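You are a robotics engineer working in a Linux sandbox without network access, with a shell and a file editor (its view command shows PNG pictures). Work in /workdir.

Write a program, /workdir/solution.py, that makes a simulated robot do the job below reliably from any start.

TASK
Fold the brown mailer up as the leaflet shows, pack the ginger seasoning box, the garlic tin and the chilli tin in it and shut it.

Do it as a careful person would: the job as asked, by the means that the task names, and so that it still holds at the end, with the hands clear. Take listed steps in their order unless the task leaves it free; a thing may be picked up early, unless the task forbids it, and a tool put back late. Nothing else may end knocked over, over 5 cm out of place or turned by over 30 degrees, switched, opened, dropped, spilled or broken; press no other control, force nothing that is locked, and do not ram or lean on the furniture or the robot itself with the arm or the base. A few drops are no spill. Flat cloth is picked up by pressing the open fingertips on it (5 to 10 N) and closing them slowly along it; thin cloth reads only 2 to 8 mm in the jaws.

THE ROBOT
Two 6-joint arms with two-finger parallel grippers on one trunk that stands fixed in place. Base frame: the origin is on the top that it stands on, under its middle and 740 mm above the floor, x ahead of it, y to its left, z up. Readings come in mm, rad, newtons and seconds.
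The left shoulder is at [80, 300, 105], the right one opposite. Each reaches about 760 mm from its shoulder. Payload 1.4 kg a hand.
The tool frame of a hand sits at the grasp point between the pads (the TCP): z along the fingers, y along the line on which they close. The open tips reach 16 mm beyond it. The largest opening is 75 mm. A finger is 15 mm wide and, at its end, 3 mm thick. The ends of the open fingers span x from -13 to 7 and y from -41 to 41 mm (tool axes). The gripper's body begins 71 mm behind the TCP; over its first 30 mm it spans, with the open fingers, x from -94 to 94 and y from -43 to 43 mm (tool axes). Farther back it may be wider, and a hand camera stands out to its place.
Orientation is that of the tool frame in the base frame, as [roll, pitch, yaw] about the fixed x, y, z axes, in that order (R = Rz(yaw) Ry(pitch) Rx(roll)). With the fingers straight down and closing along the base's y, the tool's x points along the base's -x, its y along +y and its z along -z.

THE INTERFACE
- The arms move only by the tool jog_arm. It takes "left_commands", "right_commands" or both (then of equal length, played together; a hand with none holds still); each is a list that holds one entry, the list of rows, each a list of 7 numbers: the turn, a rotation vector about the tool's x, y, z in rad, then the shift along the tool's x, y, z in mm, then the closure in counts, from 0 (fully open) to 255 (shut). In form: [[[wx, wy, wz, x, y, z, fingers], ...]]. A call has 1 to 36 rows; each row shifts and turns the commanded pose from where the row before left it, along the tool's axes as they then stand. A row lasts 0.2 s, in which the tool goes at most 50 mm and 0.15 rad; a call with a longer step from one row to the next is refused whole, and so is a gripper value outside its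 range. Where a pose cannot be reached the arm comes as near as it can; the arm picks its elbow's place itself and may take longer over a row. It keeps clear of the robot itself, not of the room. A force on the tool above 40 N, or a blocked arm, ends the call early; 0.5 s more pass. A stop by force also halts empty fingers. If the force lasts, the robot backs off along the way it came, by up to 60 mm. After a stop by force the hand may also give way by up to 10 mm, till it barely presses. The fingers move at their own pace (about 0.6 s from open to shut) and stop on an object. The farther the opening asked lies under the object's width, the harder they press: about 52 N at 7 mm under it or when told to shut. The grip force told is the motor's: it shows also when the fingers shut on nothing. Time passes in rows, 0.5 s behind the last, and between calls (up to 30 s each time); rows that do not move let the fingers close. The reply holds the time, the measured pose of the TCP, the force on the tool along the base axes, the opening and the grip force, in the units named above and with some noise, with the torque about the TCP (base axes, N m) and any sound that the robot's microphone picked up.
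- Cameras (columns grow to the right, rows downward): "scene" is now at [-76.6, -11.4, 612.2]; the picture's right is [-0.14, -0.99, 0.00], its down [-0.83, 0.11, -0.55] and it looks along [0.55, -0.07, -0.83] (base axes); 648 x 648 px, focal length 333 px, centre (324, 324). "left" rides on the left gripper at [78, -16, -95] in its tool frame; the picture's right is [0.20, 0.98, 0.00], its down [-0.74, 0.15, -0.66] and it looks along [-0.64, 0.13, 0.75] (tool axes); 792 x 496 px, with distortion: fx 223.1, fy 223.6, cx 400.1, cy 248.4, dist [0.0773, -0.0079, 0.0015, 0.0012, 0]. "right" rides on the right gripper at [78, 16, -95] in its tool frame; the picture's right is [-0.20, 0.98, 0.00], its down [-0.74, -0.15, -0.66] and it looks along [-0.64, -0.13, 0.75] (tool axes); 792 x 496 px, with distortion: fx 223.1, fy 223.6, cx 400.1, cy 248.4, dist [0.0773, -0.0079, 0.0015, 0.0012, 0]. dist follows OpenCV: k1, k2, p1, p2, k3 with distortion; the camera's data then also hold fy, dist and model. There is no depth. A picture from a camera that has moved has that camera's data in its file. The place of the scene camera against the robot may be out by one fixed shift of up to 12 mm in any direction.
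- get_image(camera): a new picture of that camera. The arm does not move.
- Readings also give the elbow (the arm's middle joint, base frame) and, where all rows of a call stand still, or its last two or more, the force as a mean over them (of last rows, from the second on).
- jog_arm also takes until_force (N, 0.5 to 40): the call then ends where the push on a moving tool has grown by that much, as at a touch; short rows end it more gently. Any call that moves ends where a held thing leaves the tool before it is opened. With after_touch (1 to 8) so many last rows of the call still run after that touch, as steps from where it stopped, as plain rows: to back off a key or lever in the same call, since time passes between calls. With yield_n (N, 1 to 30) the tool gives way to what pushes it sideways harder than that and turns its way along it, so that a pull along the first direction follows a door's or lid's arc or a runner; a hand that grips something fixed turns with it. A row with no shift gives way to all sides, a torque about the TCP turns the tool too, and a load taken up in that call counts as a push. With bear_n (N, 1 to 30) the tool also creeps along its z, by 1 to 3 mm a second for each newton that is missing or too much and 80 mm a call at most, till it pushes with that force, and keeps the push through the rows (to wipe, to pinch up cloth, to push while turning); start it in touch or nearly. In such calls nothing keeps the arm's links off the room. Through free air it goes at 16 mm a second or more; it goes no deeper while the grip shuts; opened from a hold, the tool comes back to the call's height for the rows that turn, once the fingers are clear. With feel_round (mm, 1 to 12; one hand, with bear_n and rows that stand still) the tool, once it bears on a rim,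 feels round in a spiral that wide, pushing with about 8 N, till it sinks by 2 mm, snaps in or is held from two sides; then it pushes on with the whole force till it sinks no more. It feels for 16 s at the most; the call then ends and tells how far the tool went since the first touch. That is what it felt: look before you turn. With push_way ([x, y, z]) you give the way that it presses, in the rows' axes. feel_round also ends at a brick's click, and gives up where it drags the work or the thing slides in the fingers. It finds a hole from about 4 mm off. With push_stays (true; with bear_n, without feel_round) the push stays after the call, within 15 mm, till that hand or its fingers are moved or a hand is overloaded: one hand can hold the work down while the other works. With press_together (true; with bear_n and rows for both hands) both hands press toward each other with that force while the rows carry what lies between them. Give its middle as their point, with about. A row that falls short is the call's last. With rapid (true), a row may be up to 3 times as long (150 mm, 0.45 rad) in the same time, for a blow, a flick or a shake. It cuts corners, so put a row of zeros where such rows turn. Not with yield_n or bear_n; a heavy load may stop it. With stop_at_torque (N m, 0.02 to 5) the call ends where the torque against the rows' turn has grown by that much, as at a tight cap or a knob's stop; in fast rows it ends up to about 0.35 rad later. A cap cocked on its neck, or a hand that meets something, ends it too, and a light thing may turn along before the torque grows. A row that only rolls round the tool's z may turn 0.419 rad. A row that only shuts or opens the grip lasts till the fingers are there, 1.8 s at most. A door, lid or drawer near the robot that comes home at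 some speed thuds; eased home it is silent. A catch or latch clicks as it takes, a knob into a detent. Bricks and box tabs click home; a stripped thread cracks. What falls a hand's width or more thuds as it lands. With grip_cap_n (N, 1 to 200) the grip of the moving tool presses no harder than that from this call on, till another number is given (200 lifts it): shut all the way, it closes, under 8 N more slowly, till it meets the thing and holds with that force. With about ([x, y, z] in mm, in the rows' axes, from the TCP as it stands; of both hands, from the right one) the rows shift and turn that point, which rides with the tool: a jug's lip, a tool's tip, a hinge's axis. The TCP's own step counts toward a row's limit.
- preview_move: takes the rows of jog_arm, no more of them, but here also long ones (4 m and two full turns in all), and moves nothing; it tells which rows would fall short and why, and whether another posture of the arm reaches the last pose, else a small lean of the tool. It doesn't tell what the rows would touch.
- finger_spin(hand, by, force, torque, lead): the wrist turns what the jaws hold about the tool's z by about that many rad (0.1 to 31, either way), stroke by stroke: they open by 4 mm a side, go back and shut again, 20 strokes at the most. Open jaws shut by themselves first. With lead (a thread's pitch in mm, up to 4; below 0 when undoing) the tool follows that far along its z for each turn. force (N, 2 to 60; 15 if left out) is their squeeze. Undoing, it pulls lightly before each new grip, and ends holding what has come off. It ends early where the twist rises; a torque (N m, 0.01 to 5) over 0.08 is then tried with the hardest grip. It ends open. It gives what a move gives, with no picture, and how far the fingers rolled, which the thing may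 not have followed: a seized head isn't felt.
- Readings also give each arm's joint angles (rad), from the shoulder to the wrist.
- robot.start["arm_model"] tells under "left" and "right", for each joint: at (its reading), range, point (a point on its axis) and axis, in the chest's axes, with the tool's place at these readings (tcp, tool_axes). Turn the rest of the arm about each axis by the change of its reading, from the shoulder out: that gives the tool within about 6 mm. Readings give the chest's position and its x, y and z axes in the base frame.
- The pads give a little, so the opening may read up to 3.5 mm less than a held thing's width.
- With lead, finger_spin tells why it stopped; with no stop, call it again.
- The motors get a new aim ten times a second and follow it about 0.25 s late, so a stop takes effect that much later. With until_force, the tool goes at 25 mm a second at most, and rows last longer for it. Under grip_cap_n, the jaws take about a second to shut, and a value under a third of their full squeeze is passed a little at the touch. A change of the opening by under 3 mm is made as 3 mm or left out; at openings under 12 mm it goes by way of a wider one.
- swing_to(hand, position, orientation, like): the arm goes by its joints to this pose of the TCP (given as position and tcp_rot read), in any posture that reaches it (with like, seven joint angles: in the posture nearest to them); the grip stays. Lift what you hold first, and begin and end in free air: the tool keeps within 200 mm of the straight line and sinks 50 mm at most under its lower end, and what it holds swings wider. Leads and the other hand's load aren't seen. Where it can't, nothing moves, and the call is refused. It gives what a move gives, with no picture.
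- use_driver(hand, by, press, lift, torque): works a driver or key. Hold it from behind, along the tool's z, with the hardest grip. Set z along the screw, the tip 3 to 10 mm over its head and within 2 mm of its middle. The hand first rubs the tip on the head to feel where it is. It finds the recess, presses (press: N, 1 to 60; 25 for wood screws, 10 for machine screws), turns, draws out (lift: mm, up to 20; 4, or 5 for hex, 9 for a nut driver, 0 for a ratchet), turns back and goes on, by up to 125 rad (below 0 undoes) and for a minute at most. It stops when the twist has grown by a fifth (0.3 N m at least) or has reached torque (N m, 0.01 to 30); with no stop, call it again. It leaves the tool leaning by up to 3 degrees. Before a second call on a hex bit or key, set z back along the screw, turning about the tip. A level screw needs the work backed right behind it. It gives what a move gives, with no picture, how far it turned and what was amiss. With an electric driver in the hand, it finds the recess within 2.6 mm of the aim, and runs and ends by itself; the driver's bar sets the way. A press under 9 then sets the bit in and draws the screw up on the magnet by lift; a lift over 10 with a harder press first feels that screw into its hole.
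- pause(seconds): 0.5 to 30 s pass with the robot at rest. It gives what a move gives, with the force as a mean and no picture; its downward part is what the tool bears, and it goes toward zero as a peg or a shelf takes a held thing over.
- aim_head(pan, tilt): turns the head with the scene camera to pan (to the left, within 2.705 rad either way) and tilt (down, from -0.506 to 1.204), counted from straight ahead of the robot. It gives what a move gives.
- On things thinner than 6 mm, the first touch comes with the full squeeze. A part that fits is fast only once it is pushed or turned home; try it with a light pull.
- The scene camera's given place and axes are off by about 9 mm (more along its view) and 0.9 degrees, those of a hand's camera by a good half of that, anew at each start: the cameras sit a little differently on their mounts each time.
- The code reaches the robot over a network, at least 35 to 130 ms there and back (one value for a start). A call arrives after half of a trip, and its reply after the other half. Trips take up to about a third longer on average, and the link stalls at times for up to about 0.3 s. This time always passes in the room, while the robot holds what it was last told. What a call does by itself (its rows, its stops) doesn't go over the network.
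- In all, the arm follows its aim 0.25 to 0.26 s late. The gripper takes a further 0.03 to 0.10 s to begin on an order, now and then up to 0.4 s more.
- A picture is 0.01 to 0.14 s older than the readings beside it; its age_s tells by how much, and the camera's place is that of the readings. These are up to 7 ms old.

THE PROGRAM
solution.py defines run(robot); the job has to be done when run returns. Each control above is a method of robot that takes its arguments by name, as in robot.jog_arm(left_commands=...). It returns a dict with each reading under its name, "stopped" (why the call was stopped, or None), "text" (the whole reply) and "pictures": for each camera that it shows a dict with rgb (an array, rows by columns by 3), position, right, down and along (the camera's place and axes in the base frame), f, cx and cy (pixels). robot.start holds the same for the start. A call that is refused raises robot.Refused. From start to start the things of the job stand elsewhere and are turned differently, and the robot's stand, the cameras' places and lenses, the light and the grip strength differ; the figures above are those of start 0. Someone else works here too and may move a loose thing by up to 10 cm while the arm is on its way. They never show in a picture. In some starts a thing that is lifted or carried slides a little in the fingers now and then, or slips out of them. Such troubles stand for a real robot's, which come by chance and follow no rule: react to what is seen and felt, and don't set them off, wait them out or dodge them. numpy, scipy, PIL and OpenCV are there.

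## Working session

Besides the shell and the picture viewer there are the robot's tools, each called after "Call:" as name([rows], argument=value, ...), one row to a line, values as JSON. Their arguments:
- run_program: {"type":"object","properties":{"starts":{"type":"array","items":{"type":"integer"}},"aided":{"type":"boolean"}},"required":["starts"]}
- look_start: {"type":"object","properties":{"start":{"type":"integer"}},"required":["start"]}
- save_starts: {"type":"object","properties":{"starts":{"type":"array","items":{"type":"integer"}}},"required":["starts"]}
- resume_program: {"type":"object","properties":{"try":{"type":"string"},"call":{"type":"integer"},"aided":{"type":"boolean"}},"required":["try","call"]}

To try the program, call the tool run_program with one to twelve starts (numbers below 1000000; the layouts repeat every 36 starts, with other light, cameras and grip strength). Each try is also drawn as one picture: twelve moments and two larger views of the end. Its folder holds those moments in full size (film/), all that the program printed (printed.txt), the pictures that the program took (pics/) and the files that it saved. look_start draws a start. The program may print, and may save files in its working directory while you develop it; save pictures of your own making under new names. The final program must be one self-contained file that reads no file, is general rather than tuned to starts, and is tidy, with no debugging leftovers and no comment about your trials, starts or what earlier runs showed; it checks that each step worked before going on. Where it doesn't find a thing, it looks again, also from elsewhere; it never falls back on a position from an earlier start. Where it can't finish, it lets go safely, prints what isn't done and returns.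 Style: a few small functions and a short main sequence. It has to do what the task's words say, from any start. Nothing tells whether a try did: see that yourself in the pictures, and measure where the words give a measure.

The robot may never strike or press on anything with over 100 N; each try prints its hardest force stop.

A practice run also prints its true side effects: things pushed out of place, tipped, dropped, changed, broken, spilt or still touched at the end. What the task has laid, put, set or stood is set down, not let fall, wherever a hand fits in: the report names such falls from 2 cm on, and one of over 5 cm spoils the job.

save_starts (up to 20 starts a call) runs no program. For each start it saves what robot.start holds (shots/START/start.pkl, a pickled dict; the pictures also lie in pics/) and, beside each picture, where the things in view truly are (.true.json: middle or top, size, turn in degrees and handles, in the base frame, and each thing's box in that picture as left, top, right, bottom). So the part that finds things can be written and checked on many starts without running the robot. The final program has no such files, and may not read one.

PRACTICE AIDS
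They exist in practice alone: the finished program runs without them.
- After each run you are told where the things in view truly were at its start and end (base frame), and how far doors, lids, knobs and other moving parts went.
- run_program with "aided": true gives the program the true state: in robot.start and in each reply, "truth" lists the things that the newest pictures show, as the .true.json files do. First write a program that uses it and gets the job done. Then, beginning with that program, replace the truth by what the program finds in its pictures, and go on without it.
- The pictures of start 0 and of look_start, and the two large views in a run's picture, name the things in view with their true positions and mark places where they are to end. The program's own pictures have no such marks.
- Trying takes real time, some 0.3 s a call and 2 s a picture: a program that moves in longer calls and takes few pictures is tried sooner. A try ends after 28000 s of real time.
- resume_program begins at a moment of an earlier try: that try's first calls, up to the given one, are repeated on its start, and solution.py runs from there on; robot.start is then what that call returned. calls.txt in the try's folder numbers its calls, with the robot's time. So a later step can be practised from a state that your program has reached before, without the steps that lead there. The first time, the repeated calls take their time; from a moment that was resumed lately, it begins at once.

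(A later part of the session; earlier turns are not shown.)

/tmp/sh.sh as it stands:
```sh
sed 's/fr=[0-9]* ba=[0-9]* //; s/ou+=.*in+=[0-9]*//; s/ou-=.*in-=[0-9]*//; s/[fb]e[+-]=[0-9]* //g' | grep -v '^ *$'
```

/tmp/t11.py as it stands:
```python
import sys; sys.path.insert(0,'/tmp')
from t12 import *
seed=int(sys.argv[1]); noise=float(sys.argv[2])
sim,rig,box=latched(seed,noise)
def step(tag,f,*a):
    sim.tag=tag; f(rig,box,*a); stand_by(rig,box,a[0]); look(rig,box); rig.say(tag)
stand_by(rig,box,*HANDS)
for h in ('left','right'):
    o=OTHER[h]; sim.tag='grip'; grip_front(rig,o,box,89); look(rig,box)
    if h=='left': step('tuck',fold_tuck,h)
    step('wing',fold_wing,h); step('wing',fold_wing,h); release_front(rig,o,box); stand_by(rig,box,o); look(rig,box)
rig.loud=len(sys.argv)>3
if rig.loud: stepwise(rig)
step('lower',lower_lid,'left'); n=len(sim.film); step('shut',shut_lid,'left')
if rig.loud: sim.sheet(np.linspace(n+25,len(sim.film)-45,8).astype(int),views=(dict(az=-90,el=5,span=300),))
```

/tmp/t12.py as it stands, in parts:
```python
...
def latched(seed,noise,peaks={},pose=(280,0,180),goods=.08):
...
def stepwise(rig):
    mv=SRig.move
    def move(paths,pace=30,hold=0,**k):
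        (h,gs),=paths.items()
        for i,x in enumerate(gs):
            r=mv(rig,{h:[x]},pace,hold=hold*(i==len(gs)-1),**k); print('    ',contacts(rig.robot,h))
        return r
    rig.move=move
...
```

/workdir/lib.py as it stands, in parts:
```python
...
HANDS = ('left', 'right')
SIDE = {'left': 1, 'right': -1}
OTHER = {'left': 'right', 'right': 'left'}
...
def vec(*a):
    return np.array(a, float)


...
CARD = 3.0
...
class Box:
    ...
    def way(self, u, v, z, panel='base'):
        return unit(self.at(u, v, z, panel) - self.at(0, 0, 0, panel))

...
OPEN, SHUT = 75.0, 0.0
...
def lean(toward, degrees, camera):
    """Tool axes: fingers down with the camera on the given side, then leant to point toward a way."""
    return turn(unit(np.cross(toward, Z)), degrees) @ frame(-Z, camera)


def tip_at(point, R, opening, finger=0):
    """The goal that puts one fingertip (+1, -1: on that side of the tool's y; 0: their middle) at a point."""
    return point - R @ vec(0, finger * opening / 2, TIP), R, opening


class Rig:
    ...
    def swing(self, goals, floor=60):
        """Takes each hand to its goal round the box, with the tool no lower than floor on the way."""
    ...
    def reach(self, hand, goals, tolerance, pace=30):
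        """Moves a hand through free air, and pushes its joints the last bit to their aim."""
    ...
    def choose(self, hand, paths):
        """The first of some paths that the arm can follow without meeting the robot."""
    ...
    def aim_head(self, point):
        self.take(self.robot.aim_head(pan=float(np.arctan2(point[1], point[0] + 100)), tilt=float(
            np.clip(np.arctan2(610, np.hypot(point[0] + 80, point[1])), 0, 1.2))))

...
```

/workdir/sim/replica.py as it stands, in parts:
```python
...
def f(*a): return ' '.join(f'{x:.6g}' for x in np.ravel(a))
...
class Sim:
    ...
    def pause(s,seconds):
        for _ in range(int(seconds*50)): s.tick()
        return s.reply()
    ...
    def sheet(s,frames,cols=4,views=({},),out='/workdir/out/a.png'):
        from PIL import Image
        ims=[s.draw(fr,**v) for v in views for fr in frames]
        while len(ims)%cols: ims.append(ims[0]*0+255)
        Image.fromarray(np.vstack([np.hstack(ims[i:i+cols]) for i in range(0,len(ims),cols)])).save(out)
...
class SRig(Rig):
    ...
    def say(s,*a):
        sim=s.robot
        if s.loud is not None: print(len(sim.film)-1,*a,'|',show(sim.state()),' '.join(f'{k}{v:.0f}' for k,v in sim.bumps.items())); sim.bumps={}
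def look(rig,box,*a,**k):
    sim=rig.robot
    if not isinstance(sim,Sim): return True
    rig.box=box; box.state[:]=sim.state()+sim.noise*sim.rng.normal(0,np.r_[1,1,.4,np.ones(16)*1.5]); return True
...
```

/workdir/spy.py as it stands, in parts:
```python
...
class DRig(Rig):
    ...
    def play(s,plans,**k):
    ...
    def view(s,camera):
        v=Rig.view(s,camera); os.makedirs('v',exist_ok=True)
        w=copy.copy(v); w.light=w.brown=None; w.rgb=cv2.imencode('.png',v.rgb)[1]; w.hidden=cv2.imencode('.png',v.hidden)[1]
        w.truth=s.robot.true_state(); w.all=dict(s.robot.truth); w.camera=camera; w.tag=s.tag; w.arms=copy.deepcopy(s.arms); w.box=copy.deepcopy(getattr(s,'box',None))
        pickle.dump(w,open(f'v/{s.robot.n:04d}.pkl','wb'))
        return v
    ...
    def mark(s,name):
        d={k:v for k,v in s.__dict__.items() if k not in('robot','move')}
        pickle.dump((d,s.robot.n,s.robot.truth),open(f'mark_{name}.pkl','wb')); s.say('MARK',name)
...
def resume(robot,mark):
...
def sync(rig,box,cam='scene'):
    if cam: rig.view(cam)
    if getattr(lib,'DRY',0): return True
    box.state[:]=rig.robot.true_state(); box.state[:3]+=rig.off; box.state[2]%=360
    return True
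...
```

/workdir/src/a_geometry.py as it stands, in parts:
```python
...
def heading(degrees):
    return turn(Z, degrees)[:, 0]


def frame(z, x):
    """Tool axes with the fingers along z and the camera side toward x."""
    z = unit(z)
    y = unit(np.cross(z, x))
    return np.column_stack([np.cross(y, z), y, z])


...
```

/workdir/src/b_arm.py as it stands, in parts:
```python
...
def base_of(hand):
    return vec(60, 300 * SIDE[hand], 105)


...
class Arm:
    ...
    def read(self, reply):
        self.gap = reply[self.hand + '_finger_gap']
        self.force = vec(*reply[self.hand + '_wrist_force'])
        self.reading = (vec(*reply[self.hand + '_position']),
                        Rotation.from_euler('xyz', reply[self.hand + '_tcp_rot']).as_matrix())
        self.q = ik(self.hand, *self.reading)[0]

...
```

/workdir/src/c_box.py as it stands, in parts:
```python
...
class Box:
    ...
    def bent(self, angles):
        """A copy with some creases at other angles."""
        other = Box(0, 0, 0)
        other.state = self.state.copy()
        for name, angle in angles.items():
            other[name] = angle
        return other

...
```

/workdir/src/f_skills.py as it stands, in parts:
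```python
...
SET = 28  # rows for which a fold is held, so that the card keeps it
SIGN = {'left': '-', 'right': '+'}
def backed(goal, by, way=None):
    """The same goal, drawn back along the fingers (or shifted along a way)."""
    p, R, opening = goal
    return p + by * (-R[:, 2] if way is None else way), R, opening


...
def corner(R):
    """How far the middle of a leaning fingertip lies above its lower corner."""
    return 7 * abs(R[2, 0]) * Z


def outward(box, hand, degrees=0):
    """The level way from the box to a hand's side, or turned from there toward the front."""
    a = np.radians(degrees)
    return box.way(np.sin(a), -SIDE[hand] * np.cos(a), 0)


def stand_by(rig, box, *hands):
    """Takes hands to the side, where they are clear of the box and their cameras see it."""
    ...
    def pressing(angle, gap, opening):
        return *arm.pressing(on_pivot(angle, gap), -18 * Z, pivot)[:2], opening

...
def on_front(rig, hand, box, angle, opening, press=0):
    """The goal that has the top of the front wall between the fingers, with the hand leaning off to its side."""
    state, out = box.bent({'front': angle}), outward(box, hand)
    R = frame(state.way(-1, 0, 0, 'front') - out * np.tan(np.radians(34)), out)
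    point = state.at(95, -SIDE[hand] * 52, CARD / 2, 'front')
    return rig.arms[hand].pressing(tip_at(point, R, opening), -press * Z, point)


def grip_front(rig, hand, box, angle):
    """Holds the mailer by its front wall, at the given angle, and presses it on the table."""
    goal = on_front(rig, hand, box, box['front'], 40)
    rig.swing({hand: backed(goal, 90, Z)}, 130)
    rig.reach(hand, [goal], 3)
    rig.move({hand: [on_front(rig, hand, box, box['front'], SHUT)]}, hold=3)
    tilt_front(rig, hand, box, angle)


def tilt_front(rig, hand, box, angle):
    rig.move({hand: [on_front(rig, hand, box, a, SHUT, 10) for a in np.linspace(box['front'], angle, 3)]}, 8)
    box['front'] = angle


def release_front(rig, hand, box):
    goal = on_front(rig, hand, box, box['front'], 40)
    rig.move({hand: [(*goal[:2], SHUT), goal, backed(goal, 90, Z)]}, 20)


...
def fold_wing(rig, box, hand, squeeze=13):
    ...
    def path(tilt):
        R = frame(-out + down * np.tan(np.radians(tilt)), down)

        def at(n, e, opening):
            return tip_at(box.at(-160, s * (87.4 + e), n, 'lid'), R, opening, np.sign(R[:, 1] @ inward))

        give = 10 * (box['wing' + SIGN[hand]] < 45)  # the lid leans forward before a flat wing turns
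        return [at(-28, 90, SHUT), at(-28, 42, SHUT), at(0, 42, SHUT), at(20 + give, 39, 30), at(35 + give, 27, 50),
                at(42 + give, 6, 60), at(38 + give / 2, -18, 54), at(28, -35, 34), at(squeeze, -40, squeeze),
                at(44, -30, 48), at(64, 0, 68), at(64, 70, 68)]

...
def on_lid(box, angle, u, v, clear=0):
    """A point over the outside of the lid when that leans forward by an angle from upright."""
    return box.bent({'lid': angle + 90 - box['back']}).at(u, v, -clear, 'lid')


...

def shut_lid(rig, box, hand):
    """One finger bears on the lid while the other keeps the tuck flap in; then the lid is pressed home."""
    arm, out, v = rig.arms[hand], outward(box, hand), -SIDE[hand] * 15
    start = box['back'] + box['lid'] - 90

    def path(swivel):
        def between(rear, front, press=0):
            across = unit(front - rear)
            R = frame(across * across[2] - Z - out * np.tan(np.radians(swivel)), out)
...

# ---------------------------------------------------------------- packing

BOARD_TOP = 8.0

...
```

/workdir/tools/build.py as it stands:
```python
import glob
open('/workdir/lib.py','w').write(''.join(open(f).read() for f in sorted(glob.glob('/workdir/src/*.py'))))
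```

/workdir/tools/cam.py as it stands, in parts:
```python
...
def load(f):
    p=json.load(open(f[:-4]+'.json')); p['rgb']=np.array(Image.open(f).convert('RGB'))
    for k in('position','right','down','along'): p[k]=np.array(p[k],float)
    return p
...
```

```bash
cd /workdir; sed -i 's/box.at(-160, s \* (87.4 + e), n, .lid.)/box.at(-171, s * (87.4 + e), n, '"'lid'"')/; s/at(-28, 42, SHUT), at(0, 42, SHUT), at(20 + give, 39, 30), at(35 + give, 27, 50)/at(-28, 40, SHUT), at(0, 40, SHUT), at(19 + give, 37, 30), at(33 + give, 25, 50)/; s/at(42 + give, 6, 60), at(38 + give \/ 2, -18, 54), at(28, -35, 34), at(squeeze, -40, squeeze)/at(40 + give, 5, 60), at(37 + give \/ 2, -18, 54), at(28, -34, 34), at(squeeze, -38, squeeze)/' src/f_skills.py; python3 tools/build.py
(python3 /tmp/t11.py 0 0 1 2>&1| sh /tmp/sh.sh | grep -v 'lower L\|lid/.*N[0-9]*$' ) & (python3 /tmp/t11.py 2 1 2>&1| sh /tmp/sh.sh > /tmp/r.txt); wait; cat /tmp/r.txt
```

```text
195 tuck | (273,-7,179) li=4 tu=62   
291 wing | (274,2,178) li=5 tu=57  wi+=-4  wi-=95 
389 wing | (270,20,179) li=9 tu=58  wi+=-8  wi-=95 
551 wing | (264,36,181) li=4 tu=58  wi+=87  wi-=95 
648 wing | (265,31,181) li=6 tu=56  wi+=95  wi-=96 
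785 lower | (265,30,181) li=42 tu=57  wi+=95  wi-=96 
798 shut L(238,46,186) e(0,0,0) F(0,0,0) g61  | (265,30,181) li=41 tu=57  wi+=95  wi-=96 
805 shut L(238,46,144) e(0,0,0) F(0,0,0) g61  | (265,30,181) li=41 tu=57  wi+=95  wi-=96 
810 shut L(238,46,137) e(0,0,0) F(0,0,1) g61  | (265,30,181) li=42 tu=57  wi+=95  wi-=96 
835 shut L(236,47,121) e(-4,0,0) F(-1,0,1) g46  | (269,31,180) li=52 tu=73  wi+=95  wi-=96 
     tuck/tipb:(-262,-19)t(4,-23,16)N2
854 shut L(239,46,110) e(-2,-1,0) F(-1,0,1) g33  | (283,29,179) li=62 tu=71  wi+=95  wi-=96 
     tuck/tipb:(-256,-19)t(4,-17,16)N2
863 shut L(234,46,98) e(-1,-1,0) F(-1,0,1) g31  | (284,29,179) li=68 tu=71  wi+=95  wi-=96 
869 shut L(230,46,87) e(2,-1,2) F(0,0,1) g35  | (285,29,179) li=72 tu=67  wi+=95  wi-=96 
902 shut L(216,45,94) e(4,-2,1) F(1,0,1) g61  | (285,29,180) li=73 tu=61  wi+=95  wi-=96 
908 shut L(213,45,80) e(5,-3,2) F(1,0,1) g61  | (285,29,180) li=82 tu=61  wi+=95  wi-=96 
943 shut L(211,44,68) e(10,-12,9) F(-3,3,17) g61  | (285,28,180) li=87 tu=35  wi+=95  wi-=96 
948 shut L(212,44,78) e(2,0,0) F(0,1,1) g61  | (285,28,180) li=83 tu=46  wi+=95  wi-=96 
957 shut L(211,45,148) e(1,1,0) F(0,0,0) g61  | (285,28,180) li=53 tu=48  wi+=95  wi-=96 
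970 shut L(242,298,154) e(0,0,0) F(0,0,0) g74  | (285,28,180) li=53 tu=48  wi+=95  wi-=96 
970 shut | (285,28,180) li=53 tu=48  wi+=95  wi-=96 
197 tuck | (274,-13,179) tu=61   
293 wing | (273,-19,178) tu=62   wi-=91 
389 wing | (272,-19,177) tu=61   wi-=95 
552 wing | (276,-13,179) li=-4 tu=59  wi+=90  wi-=92 L_body:wing-1
649 wing | (262,-13,177) tu=59  wi+=95  wi-=92 
758 lower | (262,-13,177) li=40 tu=59  wi+=95  wi-=92 
929 shut | (279,-16,177) li=52 tu=49  wi+=95  wi-=92 
```

```bash
cd /workdir; python3 - <<'EOF'
s=open('src/f_skills.py').read()
a=s.index("def shut_lid"); b=s.index("# ---------------------------------------------------------------- packing")
s=s[:a]+'''def brace(rig, box, hand):
    """Stands the fingertips behind the back wall, so that the box cannot slide away."""
    out = outward(box, hand, -30)
    goal = tip_at(box.at(-62, 0, 35), lean(-out, 45, out), SHUT)
    away = backed(goal, 35, box.way(-1, 0, 0))
    rig.swing({hand: backed(away, 30)})
    rig.move({hand: [away, goal]}, 15, hold=1)
    return [away, backed(away, 60)]


def tuck_in(rig, box, hand):
    """A fingertip turns the tuck flap inward and draws it down behind the front wall."""
    arm, out = rig.arms[hand], outward(box, hand)
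    start = min(box['back'] + box['lid'] - 90, 48)

    def path(swivel):
        R = frame(box.way(-0.1, 0, -1) - out * np.tan(np.radians(swivel)), out)

        def at(angle, tuck, clear=0, push=0):
            state = box.bent({'lid': angle + 90 - box['back'], 'tuck': tuck})
            point = state.at(-268, 0, -clear, 'tuck')
            goal = tip_at(point + corner(R) / 2, R, OPEN, np.sign(R[:, 1] @ box.way(1, 0, 0)))
            return arm.pressing(goal, push * state.way(0, 0, 1, 'tuck'), point)

        first = at(box['back'] + box['lid'] - 90, box['tuck'], 8)
        turning = [at(start, tuck, push=(tuck - 50) / 25) for tuck in np.linspace(box['tuck'], 120, 5)]
        return [backed(first, 40, Z), first, *turning, at(56, 120, push=3), at(65, 114, push=3),
                at(66, 100), at(64, 90, 8), backed(at(64, 90, 8), 70, Z)]

    goals = rig.choose(hand, map(path, (20, 30, 10)))
    rig.swing({hand: goals[0]}, 180)
    rig.reach(hand, goals[1:2], 1.5)
    rig.move({hand: goals[2:9]}, 8, hold=1)
    rig.move({hand: goals[9:]}, 12)


def press_lid(rig, box, hand):
    """A fingertip presses the lid home."""
    arm, out = rig.arms[hand], outward(box, hand)
    R, start = lean(-out, 20, out), box['back'] + box['lid'] - 90

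    def at(angle, clear=0, press=0):
        point = on_lid(box, angle, -212, 0, clear)
        return arm.pressing(tip_at(point + corner(R), R, SHUT), -press * Z, point)

    rig.swing({hand: at(start, 40)}, 150)
    rig.move({hand: [at(a, press=2) for a in np.linspace(start, 88, 4)] + [at(93, press=8)]}, 8, hold=2 * SET)
    rig.move({hand: [at(85), at(85, 60)]}, 12)


'''+s[b:]
open('src/f_skills.py','w').write(s)
EOF
python3 tools/build.py; cat > /tmp/t14.py <<'EOF'
import sys; sys.path.insert(0,'/tmp')
from t12 import *
seed=int(sys.argv[1]); noise=float(sys.argv[2])
sim,rig,box=latched(seed,noise,{'tuck':58,'wing+':94,'wing-':94})
def step(tag,f,*a):
    sim.tag=tag; f(rig,box,*a); stand_by(rig,box,a[0]); look(rig,box); rig.say(tag)
stand_by(rig,box,*HANDS)
step('lower',lower_lid,'left'); back=brace(rig,box,'right'); look(rig,box); rig.say('braced')
rig.loud=len(sys.argv)>3
if rig.loud: stepwise(rig)
n=len(sim.film); step('tuck',tuck_in,'left'); m=len(sim.film)
rig.loud=False; rig.__dict__.pop('move',0); rig.move({'right':back}); stand_by(rig,box,'right')
step('press',press_lid,'left')
if len(sys.argv)>3: sim.sheet(np.linspace(n+25,m-20,8).astype(int),views=(dict(az=-90,el=5,span=300),))
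EOF
(python3 /tmp/t14.py 0 0 1 2>&1| sh /tmp/sh.sh ) & (for i in 1 2; do python3 /tmp/t14.py $i 1 2>&1| sh /tmp/sh.sh; done > /tmp/r.txt); wait; cat /tmp/r.txt
```

```text
98 lower | (279,0,180) li=41 tu=57  wi+=94  wi-=94 
125 braced | (279,0,180) li=40 tu=57  wi+=94  wi-=94 
138 tuck L(262,0,198) e(0,0,0) F(0,0,0) g74  | (279,0,180) li=40 tu=57  wi+=94  wi-=94 
145 tuck L(261,0,158) e(0,0,0) F(0,0,0) g74  | (279,0,180) li=40 tu=57  wi+=94  wi-=94 
150 tuck L(263,0,150) e(0,0,0) F(0,0,0) g74  | (279,0,180) li=40 tu=57  wi+=94  wi-=94 
     tuck/tipb:(-267,-4)t(4,-38,16)N0
155 tuck L(263,0,139) e(-3,0,0) F(-1,0,1) g74  | (279,0,180) li=41 tu=69  wi+=94  wi-=94 
     tuck/tipb:(-267,-4)t(4,-38,16)N2
160 tuck L(268,1,130) e(-5,1,0) F(-2,0,2) g74  | (279,0,180) li=42 tu=85  wi+=94  wi-=94 
     tuck/tipb:(-267,-5)t(4,-38,16)N2
165 tuck L(276,2,123) e(-7,2,0) F(-3,0,2) g74  | (279,0,180) li=43 tu=101  wi+=94  wi-=94 
     tuck/tipb:(-267,-5)t(4,-38,16)N3
170 tuck L(286,2,118) e(-9,3,-1) F(-3,0,2) g74  | (279,1,180) li=43 tu=116  wi+=94  wi-=94 
     tuck/tipb:(-267,-5)t(4,-38,16)N4
177 tuck L(277,1,94) e(-10,3,-2) F(-3,1,1) g74  | (280,0,181) li=57 tu=117  wi+=94  wi-=94 
     tuck/tipb:(-267,-5)t(4,-38,16)N3
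184 tuck L(271,1,79) e(-9,3,-2) F(-3,0,1) g74  | (280,0,181) li=66 tu=112  wi+=94  wi-=94 
     tuck/tipb:(-267,-5)t(4,-38,16)N3
189 tuck L(263,0,79) e(2,1,1) F(1,0,2) g74  | (280,0,181) li=65 tu=104  wi+=94  wi-=94 
     lid/tipa:(-158,-4)t(4,38,16)N2
194 tuck L(248,0,88) e(0,0,0) F(0,0,0) g74  | (279,0,181) li=65 tu=104  wi+=94  wi-=94 
203 tuck L(248,0,158) e(0,0,0) F(0,0,0) g74  | (279,0,181) li=65 tu=104  wi+=94  wi-=94 
216 tuck L(242,268,154) e(0,0,0) F(0,0,0) g74  | (279,0,181) li=65 tu=104  wi+=94  wi-=94 
216 tuck | (279,0,181) li=65 tu=104  wi+=94  wi-=94 
353 press | (279,-1,181) li=92 tu=88  wi+=94  wi-=94 
97 lower | (278,0,181) li=42 tu=57  wi+=94  wi-=94 
124 braced | (278,0,181) li=41 tu=57  wi+=94  wi-=94 
191 tuck | (278,1,181) li=68 tu=102  wi+=94  wi-=94 
329 press | (278,1,182) li=93 tu=88  wi+=94  wi-=94 
101 lower | (280,0,180) li=40 tu=58  wi+=94  wi-=94 
128 braced | (280,0,180) li=39 tu=58  wi+=94  wi-=94 
196 tuck | (280,0,180) li=64 tu=102  wi+=94  wi-=94 
333 press | (280,0,181) li=92 tu=89  wi+=94  wi-=94 
```

```bash
cd /workdir; python3 - <<'EOF'
import pickle,json,glob
L=pickle.load(open('sim/layouts.pkl','rb'))
T=L[20]['T']
for k,v in T.items():
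    if 'mailer' not in k: print(k,v)
import numpy as np
for i in range(36):
    T=L[i]['T']; g=[k for k in T if 'mailer' not in k]
    def f(n):
        k=[x for x in T if n in x]
        return '(%4.0f,%4.0f)%4.0f'%(*T[k[0]]['centre'][:2],T[k[0]].get('yaw',0)) if k else '      ?        '
    print(i,L[i]['edge'],'box',f('mailer'),'gi',f('ginger'),'ga',f('garlic'),'ch',f('chilli'),'bo',f('board'),[k for k in g if not any(w in k for w in('ginger','garlic','chilli','board'))])
EOF
tail -3 runs/043_start20/log.txt
```

```text
ginger seasoning box {'name': 'ginger seasoning box', 'centre': [297.0, 403.0, 17.0], 'size': [85.0, 48.0, 17.0], 'yaw': 33.0, 'tilt': 0, 'foot_top_z': [8.0, 25.0], 'box': [545, -15, 669, 109]}
garlic tin {'name': 'garlic tin', 'centre': [248.0, 478.0, 17.0], 'size': [50.0, 50.0, 17.0], 'yaw': 33.0, 'tilt': 0, 'foot_top_z': [8.0, 25.0]}
chilli tin {'name': 'chilli tin', 'centre': [199.0, 553.0, 17.0], 'size': [50.0, 50.0, 17.0], 'yaw': 33.0, 'tilt': 0, 'foot_top_z': [8.0, 25.0]}
white prep board {'name': 'white prep board', 'centre': [248.0, 478.0, 4.0], 'size': [130.0, 280.0, 8.0], 'yaw': 33.0, 'tilt': 0, 'foot_top_z': [0.0, 8.0], 'box': [494, -26, 838, 148]}
0 434.0 box ( 301,-265) 104 gi ( 303, 116) 104 ga ( 216,  94) 104 ch ( 128,  72) 104 bo       ?         []
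1 386.0 box ( 233,-219) 104 gi ( 293,  94)   3 ga ( 288, 184)   3 ch ( 283, 274)   3 bo ( 288, 184)   3 []
2 384.0 box ( 262, 179)  67 gi ( 297, 602) 100 ga ( 208, 587) 100 ch ( 120, 571) 100 bo       ?         []
3 386.0 box ( 241, 168) 107 gi (   1, 601)-100 ga (  89, 585)-100 ch ( 178, 569)-100 bo       ?         []
4 386.0 box ( 224, 173) 106 gi ( 285, 628) 127 ga ( 213, 575) 127 ch ( 140, 521) 127 bo       ?         []
5 388.0 box ( 221, 176)  84 gi ( 227, 582) 109 ga ( 142, 552) 109 ch (  58, 522) 109 bo       ?         []
6 436.0 box ( 261,-268) 123 gi ( 379,  46)  93 ga ( 289,  41)  93 ch ( 199,  35)  93 bo ( 289,  41)  93 []
7 432.0 box ( 241, 238) 100 gi ( 335, 596) 103 ga ( 248, 576) 103 ch ( 160, 555) 103 bo ( 248, 576) 103 []
8 386.0 box ( 246,-188)  83 gi ( 253, 326)-174 ga ( 263, 237)-174 ch ( 273, 147)-174 bo ( 263, 237)-174 []
9 384.0 box ( 256, 171)  82 gi ( 244, 585) 114 ga ( 162, 548) 114 ch (  80, 511) 114 bo       ?         []
10 386.0 box ( 214, 167) 116 gi ( 246, 532) 107 ga ( 160, 507) 107 ch (  74, 481) 107 bo ( 160, 507) 107 []
11 434.0 box ( 264, 194)  84 gi ( 327, 588)  97 ga ( 237, 578)  97 ch ( 148, 567)  97 bo       ?         []
12 386.0 box ( 226, 138)  69 gi ( 303, 507)  89 ga ( 213, 509)  89 ch ( 123, 510)  89 bo ( 213, 509)  89 []
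13 382.0 box ( 261, 204)  97 gi ( 308, 583) 112 ga ( 225, 549) 112 ch ( 142, 516) 112 bo       ?         []
14 386.0 box ( 259,-182)  58 gi ( 112, 122) -87 ga ( 202, 127) -87 ch ( 292, 132) -87 bo ( 202, 127) -87 []
15 436.0 box ( 243, 228) 116 gi ( 338, 640) 104 ga ( 251, 617) 104 ch ( 163, 595) 104 bo       ?         []
16 332.0 box ( 214,-196) 117 gi ( 216, 158)  92 ga ( 126, 155)  92 ch (  36, 152)  92 bo ( 126, 155)  92 []
17 386.0 box ( 231,-241) 123 gi ( 318,  42)  84 ga ( 229,  52)  84 ch ( 139,  62)  84 bo ( 229,  52)  84 []
18 388.0 box ( 277,-175) 112 gi ( 278, 132)  84 ga ( 188, 142)  84 ch (  99, 152)  84 bo ( 188, 142)  84 []
19 384.0 box ( 203, 148)  99 gi ( 249, 517)  73 ga ( 163, 543)  73 ch (  77, 570)  73 bo       ?         []
20 386.0 box ( 246, 115) 105 gi ( 297, 403)  33 ga ( 248, 478)  33 ch ( 199, 553)  33 bo ( 248, 478)  33 []
21 384.0 box ( 212,  38) 127 gi ( 291, 302)  28 ga ( 249, 382)  28 ch ( 207, 462)  28 bo ( 249, 382)  28 []
22 386.0 box ( 218, 178)  65 gi ( 255, 582) 115 ga ( 174, 544) 115 ch (  93, 505) 115 bo ( 174, 544) 115 []
23 338.0 box ( 229, 201)  77 gi ( 222, 558)  84 ga ( 133, 567)  84 ch (  43, 577)  84 bo       ?         []
24 386.0 box ( 273,-168)  65 gi ( 240, 275) 172 ga ( 227, 186) 172 ch ( 214,  97) 172 bo ( 227, 186) 172 []
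25 388.0 box ( 229, 184) 120 gi ( 285, 518)  98 ga ( 195, 506)  98 ch ( 106, 494)  98 bo ( 195, 506)  98 []
26 386.0 box ( 220, 141)  81 gi ( 246, 512)  36 ga ( 193, 584)  36 ch ( 139, 657)  36 bo       ?         []
27 436.0 box ( 271,-280) 118 gi ( 323, 103)  75 ga ( 236, 126)  75 ch ( 149, 149)  75 bo ( 236, 126)  75 []
28 386.0 box ( 262, 212) 105 gi ( 266, 539)  98 ga ( 177, 527)  98 ch (  88, 514)  98 bo       ?         []
29 436.0 box ( 323,-212)  83 gi ( 371, 101) 100 ga ( 282,  85) 100 ch ( 194,  69) 100 bo ( 282,  85) 100 []
30 386.0 box ( 214,-154) 103 gi ( 304, 374) 174 ga ( 294, 284) 174 ch ( 285, 195) 174 bo ( 294, 284) 174 []
31 324.0 box ( 238, 214)  86 gi ( 166, 572) 116 ga (  85, 533) 116 ch (   4, 493) 116 bo       ?         []
32 382.0 box ( 206,-220)  91 gi ( 222, 102) -21 ga ( 254, 186) -21 ch ( 286, 270) -21 bo ( 254, 186) -21 []
33 386.0 box ( 225, 160)  56 gi ( 228, 547) 103 ga ( 140, 526) 103 ch (  52, 506) 103 bo ( 140, 526) 103 []
34 386.0 box ( 225, 177)  88 gi ( 220, 508)  23 ga ( 185, 591)  23 ch ( 151, 674)  23 bo       ?         []
35 386.0 box ( 224, 165)  71 gi ( 278, 504)  82 ga ( 189, 517)  82 ch ( 100, 530)  82 bo ( 189, 517)  82 []
#253 roll L(311,100,106) e(1,-2,1) F(1,2,-1) g30  | T(302,6,2)185 fr=89 ba?88 li=-10 fe+=89 be+=83 in+?10 fe-=90 be-=90 ou-=90 to-=90 in-=90 wi-=-12
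#254 roll L(264,274,155) e(0,0,1) F(-1,0,-1) g75  | T(302,6,2)185 fr=89 ba=88 li=-10 fe+=89 be+=83 in+=10 fe-=90 be-?90 ou-?90 to-=90 in-=90 wi-?-12
#255 t=559 MARK rolled | T(302,6,2)185 fr=89 ba=88 li=-10 fe+=89 be+=83 in+=10 fe-=90 be-?90 ou-?90 to-?90 in-=90 wi-?-12
```

```bash
cd /workdir; python3 - <<'EOF'
s=open('src/f_skills.py').read()
a=s.index("BOARD_TOP = 8.0")
s=s[:a]+'''BOARD_TOP, THING_TOP = 8.0, 25.0
# Each of the goods: its width in the jaws, its place along the box, and its hand's lean and camera side there.
GOODS = {'ginger': (48, 0, 22, 0), 'garlic': (50, 52, 15, -90), 'chilli': (50, -52, 15, -90)}


def grasp_at(point, camera, tilt, opening):
    """The goal that has the fingertips low on the sides of a thing that stands on a point."""
    R = lean(-heading(camera), tilt, heading(camera))
    return tip_at(point + 4 * Z + corner(R) + 4 * heading(camera), R, opening)


def pick(rig, name, locate):
    """The left hand looks at one of the goods from close by, and lifts it."""
    arm, (width, _, tilt, _) = rig.arms['left'], GOODS[name]

    def path(point, yaw):
        home = np.degrees(np.arctan2(*(base_of('left') - point)[1::-1]))
        sides = (yaw, yaw + 180) if name == 'ginger' else home + vec(0, 40, -40, 80, -80, 110, -110)
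        goals = [grasp_at(point, side, tilt, OPEN) for side in sorted(sides, key=lambda a: -np.cos(np.radians(a - home)))]
        return rig.choose('left', [[backed(goal, 70, Z), backed(goal, 22, Z), goal] for goal in goals])

    rig.swing({'left': path(*locate('scene'))[0]})
    goals = path(*locate('left'))
    rig.swing({'left': goals[0]})
    rig.reach('left', goals[1:2], 1.5)
    rig.reach('left', goals[2:], 2, 12)
    rig.play({'left': [(arm.aim, SHUT)]}, hold=5, grip_cap_n=25)
    rig.move({'left': [backed(arm.goal, 28, Z)]}, 12)
    return abs(arm.gap - width) < 6


def put(rig, box, name):
    """The left hand sets what it holds down in its place in the box."""
    arm, (width, v, tilt, side) = rig.arms['left'], GOODS[name]
    goal = grasp_at(box.at(0, v, CARD), box.state[2] + side, tilt, SHUT)
    beside = backed(goal, 175 + v, outward(box, 'left'))
    rig.swing({'left': backed(beside, 35, Z)}, 50)
    rig.move({'left': [backed(beside, 78, Z), backed(goal, 78, Z)]}, 25)
    rig.reach('left', [backed(goal, 55, Z)], 2, 15)
    rig.move({'left': [goal]}, 10, hold=1)
    held = abs(arm.gap - width) < 6
    rig.move({'left': [(*goal[:2], width + 7)]}, hold=2, grip_cap_n=200)
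    rig.move({'left': [backed(arm.goal, 30, Z), backed(arm.goal, 85, Z)]}, 15)
    return held


'''
open('src/f_skills.py','w').write(s)
EOF
python3 tools/build.py; cat tools/dry.py; cat > solution.py <<'EOF'
import sys; sys.path.insert(0,'/workdir')
from spy import *
@guarded
def run(robot):
    rig=resume(robot,f'/workdir/runs/043_start20/mark_rolled.pkl'); box=rig.box; sync(rig,box)
    def step(tag,f,*a):
        rig.tag=tag; r=f(rig,box,*a); return r
    def see(h,n=None): stand_by(rig,box,h); sync(rig,box,h); sync(rig,box); n and rig.mark(n)
    box['front']=89; rig.tag='rel'; release_front(rig,'right',box); see('right')
    rig.tag='grip'; grip_front(rig,'left',box,89); sync(rig,box)
    step('roll',roll_side,'right'); see('right'); rig.say('clicks',rig.clicks)
    release_front(rig,'left',box); see('left','latched')
    for name in GOODS:
        def locate(cam):
            if cam=='scene': rig.aim_head(vec(248,478,0))
            rig.view(cam)
            if getattr(lib,'DRY',0): return {'ginger':vec(297,403,8),'garlic':vec(248,478,8),'chilli':vec(199,553,8)}[name],33
            t=[v for k,v in rig.robot.truth.items() if name in k][0]
            return vec(*t['centre'][:2],8),t['yaw']
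        rig.tag='pick'; ok=pick(rig,name,locate); rig.aim_head(box.middle); rig.tag='put'; held=put(rig,box,name); rig.view('left'); see('left')
        rig.say(name,ok,held,[(v['centre'],v['yaw'],v['tilt']) for k,v in rig.robot.truth.items() if name in k])
    rig.mark('packed')
    for h in ('left','right'):
        o=OTHER[h]; rig.tag='grip'; grip_front(rig,o,box,89); sync(rig,box)
        if h=='left': step('tuck',fold_tuck,h); see(h)
        for i in range(2):
            step('wing',fold_wing,h); see(h)
            if box['wing'+SIGN[h]]>92: break
        release_front(rig,o,box); see(o,'wing'+h)
    step('lower',lower_lid,'left'); see('left','lowered')
    back=step('brace',brace,'right'); sync(rig,box); step('tuckin',tuck_in,'left'); see('left','tucked')
    rig.move({'right':back}); see('right')
    step('press',press_lid,'left'); see('left','shut'); rig.robot.pause(seconds=10); sync(rig,box); rig.say('end')
EOF
python3 tools/dry.py 20 2>&1 | tail -8
```

```text
"""ideal robot, vision stubbed: catches joint limits and crashes before a real run"""
import sys,os,pickle,json,glob,shutil
sys.path.insert(0,'/workdir')
S=int(sys.argv[1]); d=f'/tmp/dry_start{S}'; shutil.rmtree(d,ignore_errors=True); os.makedirs(d); os.chdir(d)
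import lib
from lib import *
sys.path.insert(0,'/workdir/sim'); import selfcol
class Fake:
    class Refused(Exception): pass
    def __init__(s):
        s.start=pickle.load(open(f'/workdir/shots/{S%36}/start.pkl','rb')); T={}
        for f in glob.glob(f'/workdir/shots/{S%36}/pics/*.true.json'):
            t=json.load(open(f))
            for x in (t if isinstance(t,list) else t['things']): T[x['name']]=x
        s.start['truth']=list(T.values()); s.t=0
        s.P={h:[np.array(s.start[h+'_position']),Rotation.from_euler('xyz',s.start[h+'_tcp_rot']).as_matrix(),75] for h in HANDS}
    def out(s,stopped=None):
        r=dict(s.start,text='',stopped=stopped,clock=s.t)
        for h,(p,R,g) in s.P.items():
            r[h+'_position']=list(p); r[h+'_tcp_rot']=list(Rotation.from_matrix(R).as_euler('xyz')); r[h+'_finger_gap']=g
        return r
    def jog_arm(s,**k):
        s.t+=0.6
        for h in HANDS:
            rows=k.get(h+'_commands',[[]])[0]
            for row in rows:
                assert np.linalg.norm(row[:3])<0.15 and np.linalg.norm(row[3:6])<50,('long row',row)
                s.t+=0.2/len([x for x in k if 'commands' in x])
                p,R,g=s.P[h]; p=p+R@row[3:6]; R=R@rot(row[:3]); g=75*(1-row[6]/255); s.P[h]=[p,R,g]
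        return s.out()
    def swing_to(s,hand,position,orientation,**k):
        s.P[hand][:2]=np.array(position),Rotation.from_euler('xyz',orientation).as_matrix(); s.t+=2
        return s.out()
    def preview_move(s,**k): return selfcol.preview(s.P,k)
    def __getattr__(s,n): return lambda **k:s.out()
_fit=lib.fit
def fit(views,state,spread,cs,reaches):
    if views[0].rgb.shape[0]==648 and spread[0]==60: return _fit(views,state,spread,cs,reaches)
    return state,1.0,300
lib.fit=fit
lib.DRY=True
import spy
_r=spy.Spy.true_state
import solution
f=Fake(); solution.run(f); print('dry time',round(f.t))
                   ~^^^^^^^^^^^^
  File "/workdir/lib.py", line 1009, in fold_wing
    goals = rig.choose(hand, map(path, (25, 32, 40)))
  File "/workdir/lib.py", line 658, in choose
    raise Failed(f'the {hand} arm finds no way to reach the place')
lib.Failed: the right arm finds no way to reach the place

dry time 232
```

```bash
cd /workdir; python3 - <<'EOF'
s=open('src/f_skills.py').read()
s=s.replace('''def grip_front(rig, hand, box, angle):
    """Holds the mailer by its front wall, at the given angle, and presses it on the table."""''','''def grip_front(rig, hand, box, angle, place):
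    """Takes the mailer by its front wall, slides it to a place and presses it down with the wall at an angle."""''')
s=s.replace('''SHUT)]}, hold=3)
    tilt_front(rig, hand, box, angle)''','''SHUT)]}, hold=3)
    box.state[:3] = place
    rig.move({hand: [on_front(rig, hand, box, box['front'], SHUT)]}, 10, hold=1)
    tilt_front(rig, hand, box, angle)''')
open('src/f_skills.py','w').write(s)
s=open('solution.py').read()
s=s.replace("grip_front(rig,'left',box,89)","grip_front(rig,'left',box,89,(280,0,180))").replace("grip_front(rig,o,box,89)","grip_front(rig,o,box,89,(275,-10*SIDE[h],180))")
open('solution.py','w').write(s)
EOF
python3 tools/build.py; python3 tools/dry.py 20 2>&1 | tail -8
```

```text
                   ~^^^^^^^^^^^^
  File "/workdir/lib.py", line 1068, in tuck_in
    goals = rig.choose(hand, map(path, (20, 30, 10)))
  File "/workdir/lib.py", line 658, in choose
    raise Failed(f'the {hand} arm finds no way to reach the place')
lib.Failed: the left arm finds no way to reach the place

dry time 304
```

```bash
cd /workdir; python3 - <<'EOF'
s=open('solution.py').read()
s=s.replace("    back=step('brace'","    if getattr(lib,'DRY',0): box['lid']=42; box['tuck']=58\n    back=step('brace'")
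open('solution.py','w').write(s)
EOF
python3 tools/dry.py 20 2>&1 | tail -8
```

```text
dry time 348
```

Call:
resume_program(try="043_start20", call=255, aided=true)

```text
start 20: the program ran to its end; ended at 880 s after 170 calls; force stops 0; side effects: none; picture: runs/044_start20/film.png
truly, at the start (base frame, mm): brown mailer middle [246.0, 115.0, 2.0], turned 105.0 degrees; ginger seasoning box middle [297.0, 403.0, 17.0], turned 33.0 degrees; brown mailer inside top [243.0, 114.0, 3.0], turned 105.0 degrees; garlic tin middle [248.0, 478.0, 17.0], turned 33.0 degrees; chilli tin middle [199.0, 553.0, 17.0], turned 33.0 degrees; brown mailer right front ear middle [300.0, 253.0, 2.0], turned to -0.0 degrees (shut 90.0, open 0.0); brown mailer front wall middle [331.0, 137.0, 2.0], turned to 0.0 degrees (shut 90.0, open 0.0); brown mailer right outer wall middle [213.0, 241.0, 2.0], turned to -0.0 degrees (shut 90.0, open 0.0); brown mailer right wall top middle [204.0, 274.0, 2.0], turned to 0.0 degrees (shut 90.0, open 0.0); brown mailer right inner wall middle [196.0, 307.0, 2.0], turned to 0.0 degrees (shut 90.0, open 0.0); white prep board middle [248.0, 478.0, 4.0], turned 33.0 degrees; brown mailer left inner wall middle [297.0, -78.0, 2.0], turned to 0.0 degrees (shut 90.0, open 0.0); brown mailer left wall top middle [288.0, -44.0, 2.0], turned to 0.0 degrees (shut 90.0, open 0.0); brown mailer left front ear middle [361.0, 21.0, 2.0], turned to -0.0 degrees (shut 90.0, open 0.0); brown mailer right back ear middle [132.0, 209.0, 2.0], turned to 0.0 degrees (shut 90.0, open 0.0); brown mailer left outer wall middle [280.0, -11.0, 2.0], turned to -0.0 degrees (shut 90.0, open 0.0)
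truly, at the end (base frame, mm): brown mailer middle [194.0, 82.0, 2.0], turned -133.0 degrees; ginger seasoning box middle [210.0, 85.0, 12.0], turned -44.0 degrees; brown mailer inside top [197.0, 79.0, 3.0], turned -133.0 degrees; garlic tin middle [187.0, 29.0, 12.0], turned -147.0 degrees; chilli tin middle [260.0, 108.0, 12.0], turned -148.0 degrees; brown mailer back wall middle [236.0, 43.0, 33.0], turned to 89.2 degrees (shut 90.0, open 0.0); brown mailer lid middle [238.0, 41.0, 119.0], turned to -1.4 degrees (shut 90.0, open 0.0); brown mailer right back ear middle [152.0, -11.0, 32.0], turned to 86.0 degrees (shut 90.0, open 0.0); brown mailer left lid wing middle [279.0, 119.0, 121.0], turned to 95.3 degrees (shut 90.0, open 0.0); brown mailer right lid wing middle [163.0, -5.0, 121.0], turned to 95.0 degrees (shut 90.0, open 0.0); brown mailer left inner wall middle [256.0, 149.0, 34.0], turned to 90.0 degrees (shut 90.0, open 0.0); brown mailer left wall top middle [259.0, 152.0, 65.0], turned to 89.4 degrees (shut 90.0, open 0.0); brown mailer left outer wall middle [261.0, 154.0, 33.0], turned to 89.6 degrees (shut 90.0, open 0.0); brown mailer right inner wall middle [122.0, 5.0, 63.0], turned to 65.5 degrees (shut 90.0, open 0.0); brown mailer tuck flap middle [220.0, 58.0, 184.0], turned to 70.9 degrees (shut 90.0, open 0.0); brown mailer right outer wall middle [114.0, -5.0, 26.0], turned to 51.5 degrees (shut 90.0, open 0.0)
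truly, parts that move: brown mailer right front ear turns from 90 (shut) to 0 (open) degrees: -0 at the start, -0 to 90 on the way, 88.8 at the end; brown mailer front wall turns from 90 (shut) to 0 (open) degrees: 0 at the start, 0 to 89.7 on the way, 89.3 at the end; brown mailer right outer wall turns from 90 (shut) to 0 (open) degrees: -0 at the start, -0 to 90.4 on the way, 51.5 at the end; brown mailer right wall top turns from 90 (shut) to 0 (open) degrees: 0 at the start, -0.4 to 99.1 on the way, 50.7 at the end; brown mailer right inner wall turns from 90 (shut) to 0 (open) degrees: 0 at the start, 0 to 111.1 on the way, 65.5 at the end; brown mailer left inner wall turns from 90 (shut) to 0 (open) degrees: 0 at the start, 0 to 104.1 on the way, 90 at the end; brown mailer left wall top turns from 90 (shut) to 0 (open) degrees: 0 at the start, -0.1 to 98.3 on the way, 89.4 at the end; brown mailer left front ear turns from 90 (shut) to 0 (open) degrees: -0 at the start, -0 to 90.4 on the way, 89.5 at the end
Traceback (most recent call last):
  File "/workdir/spy.py", line 76, in run
    try: f(robot)
         ~^^^^^^^
  File "solution.py", line 33, in run
    rig.move({'right':back}); see('right')
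    ~~~~~~~~^^^^^^^^^^^^^^^^
  File "/workdir/lib.py", line 595, in move
    raise Failed(f'the {hand} arm cannot reach {np.round(p + shift * s)}')
lib.Failed: the right arm cannot reach [338.  -7.  89.]
```

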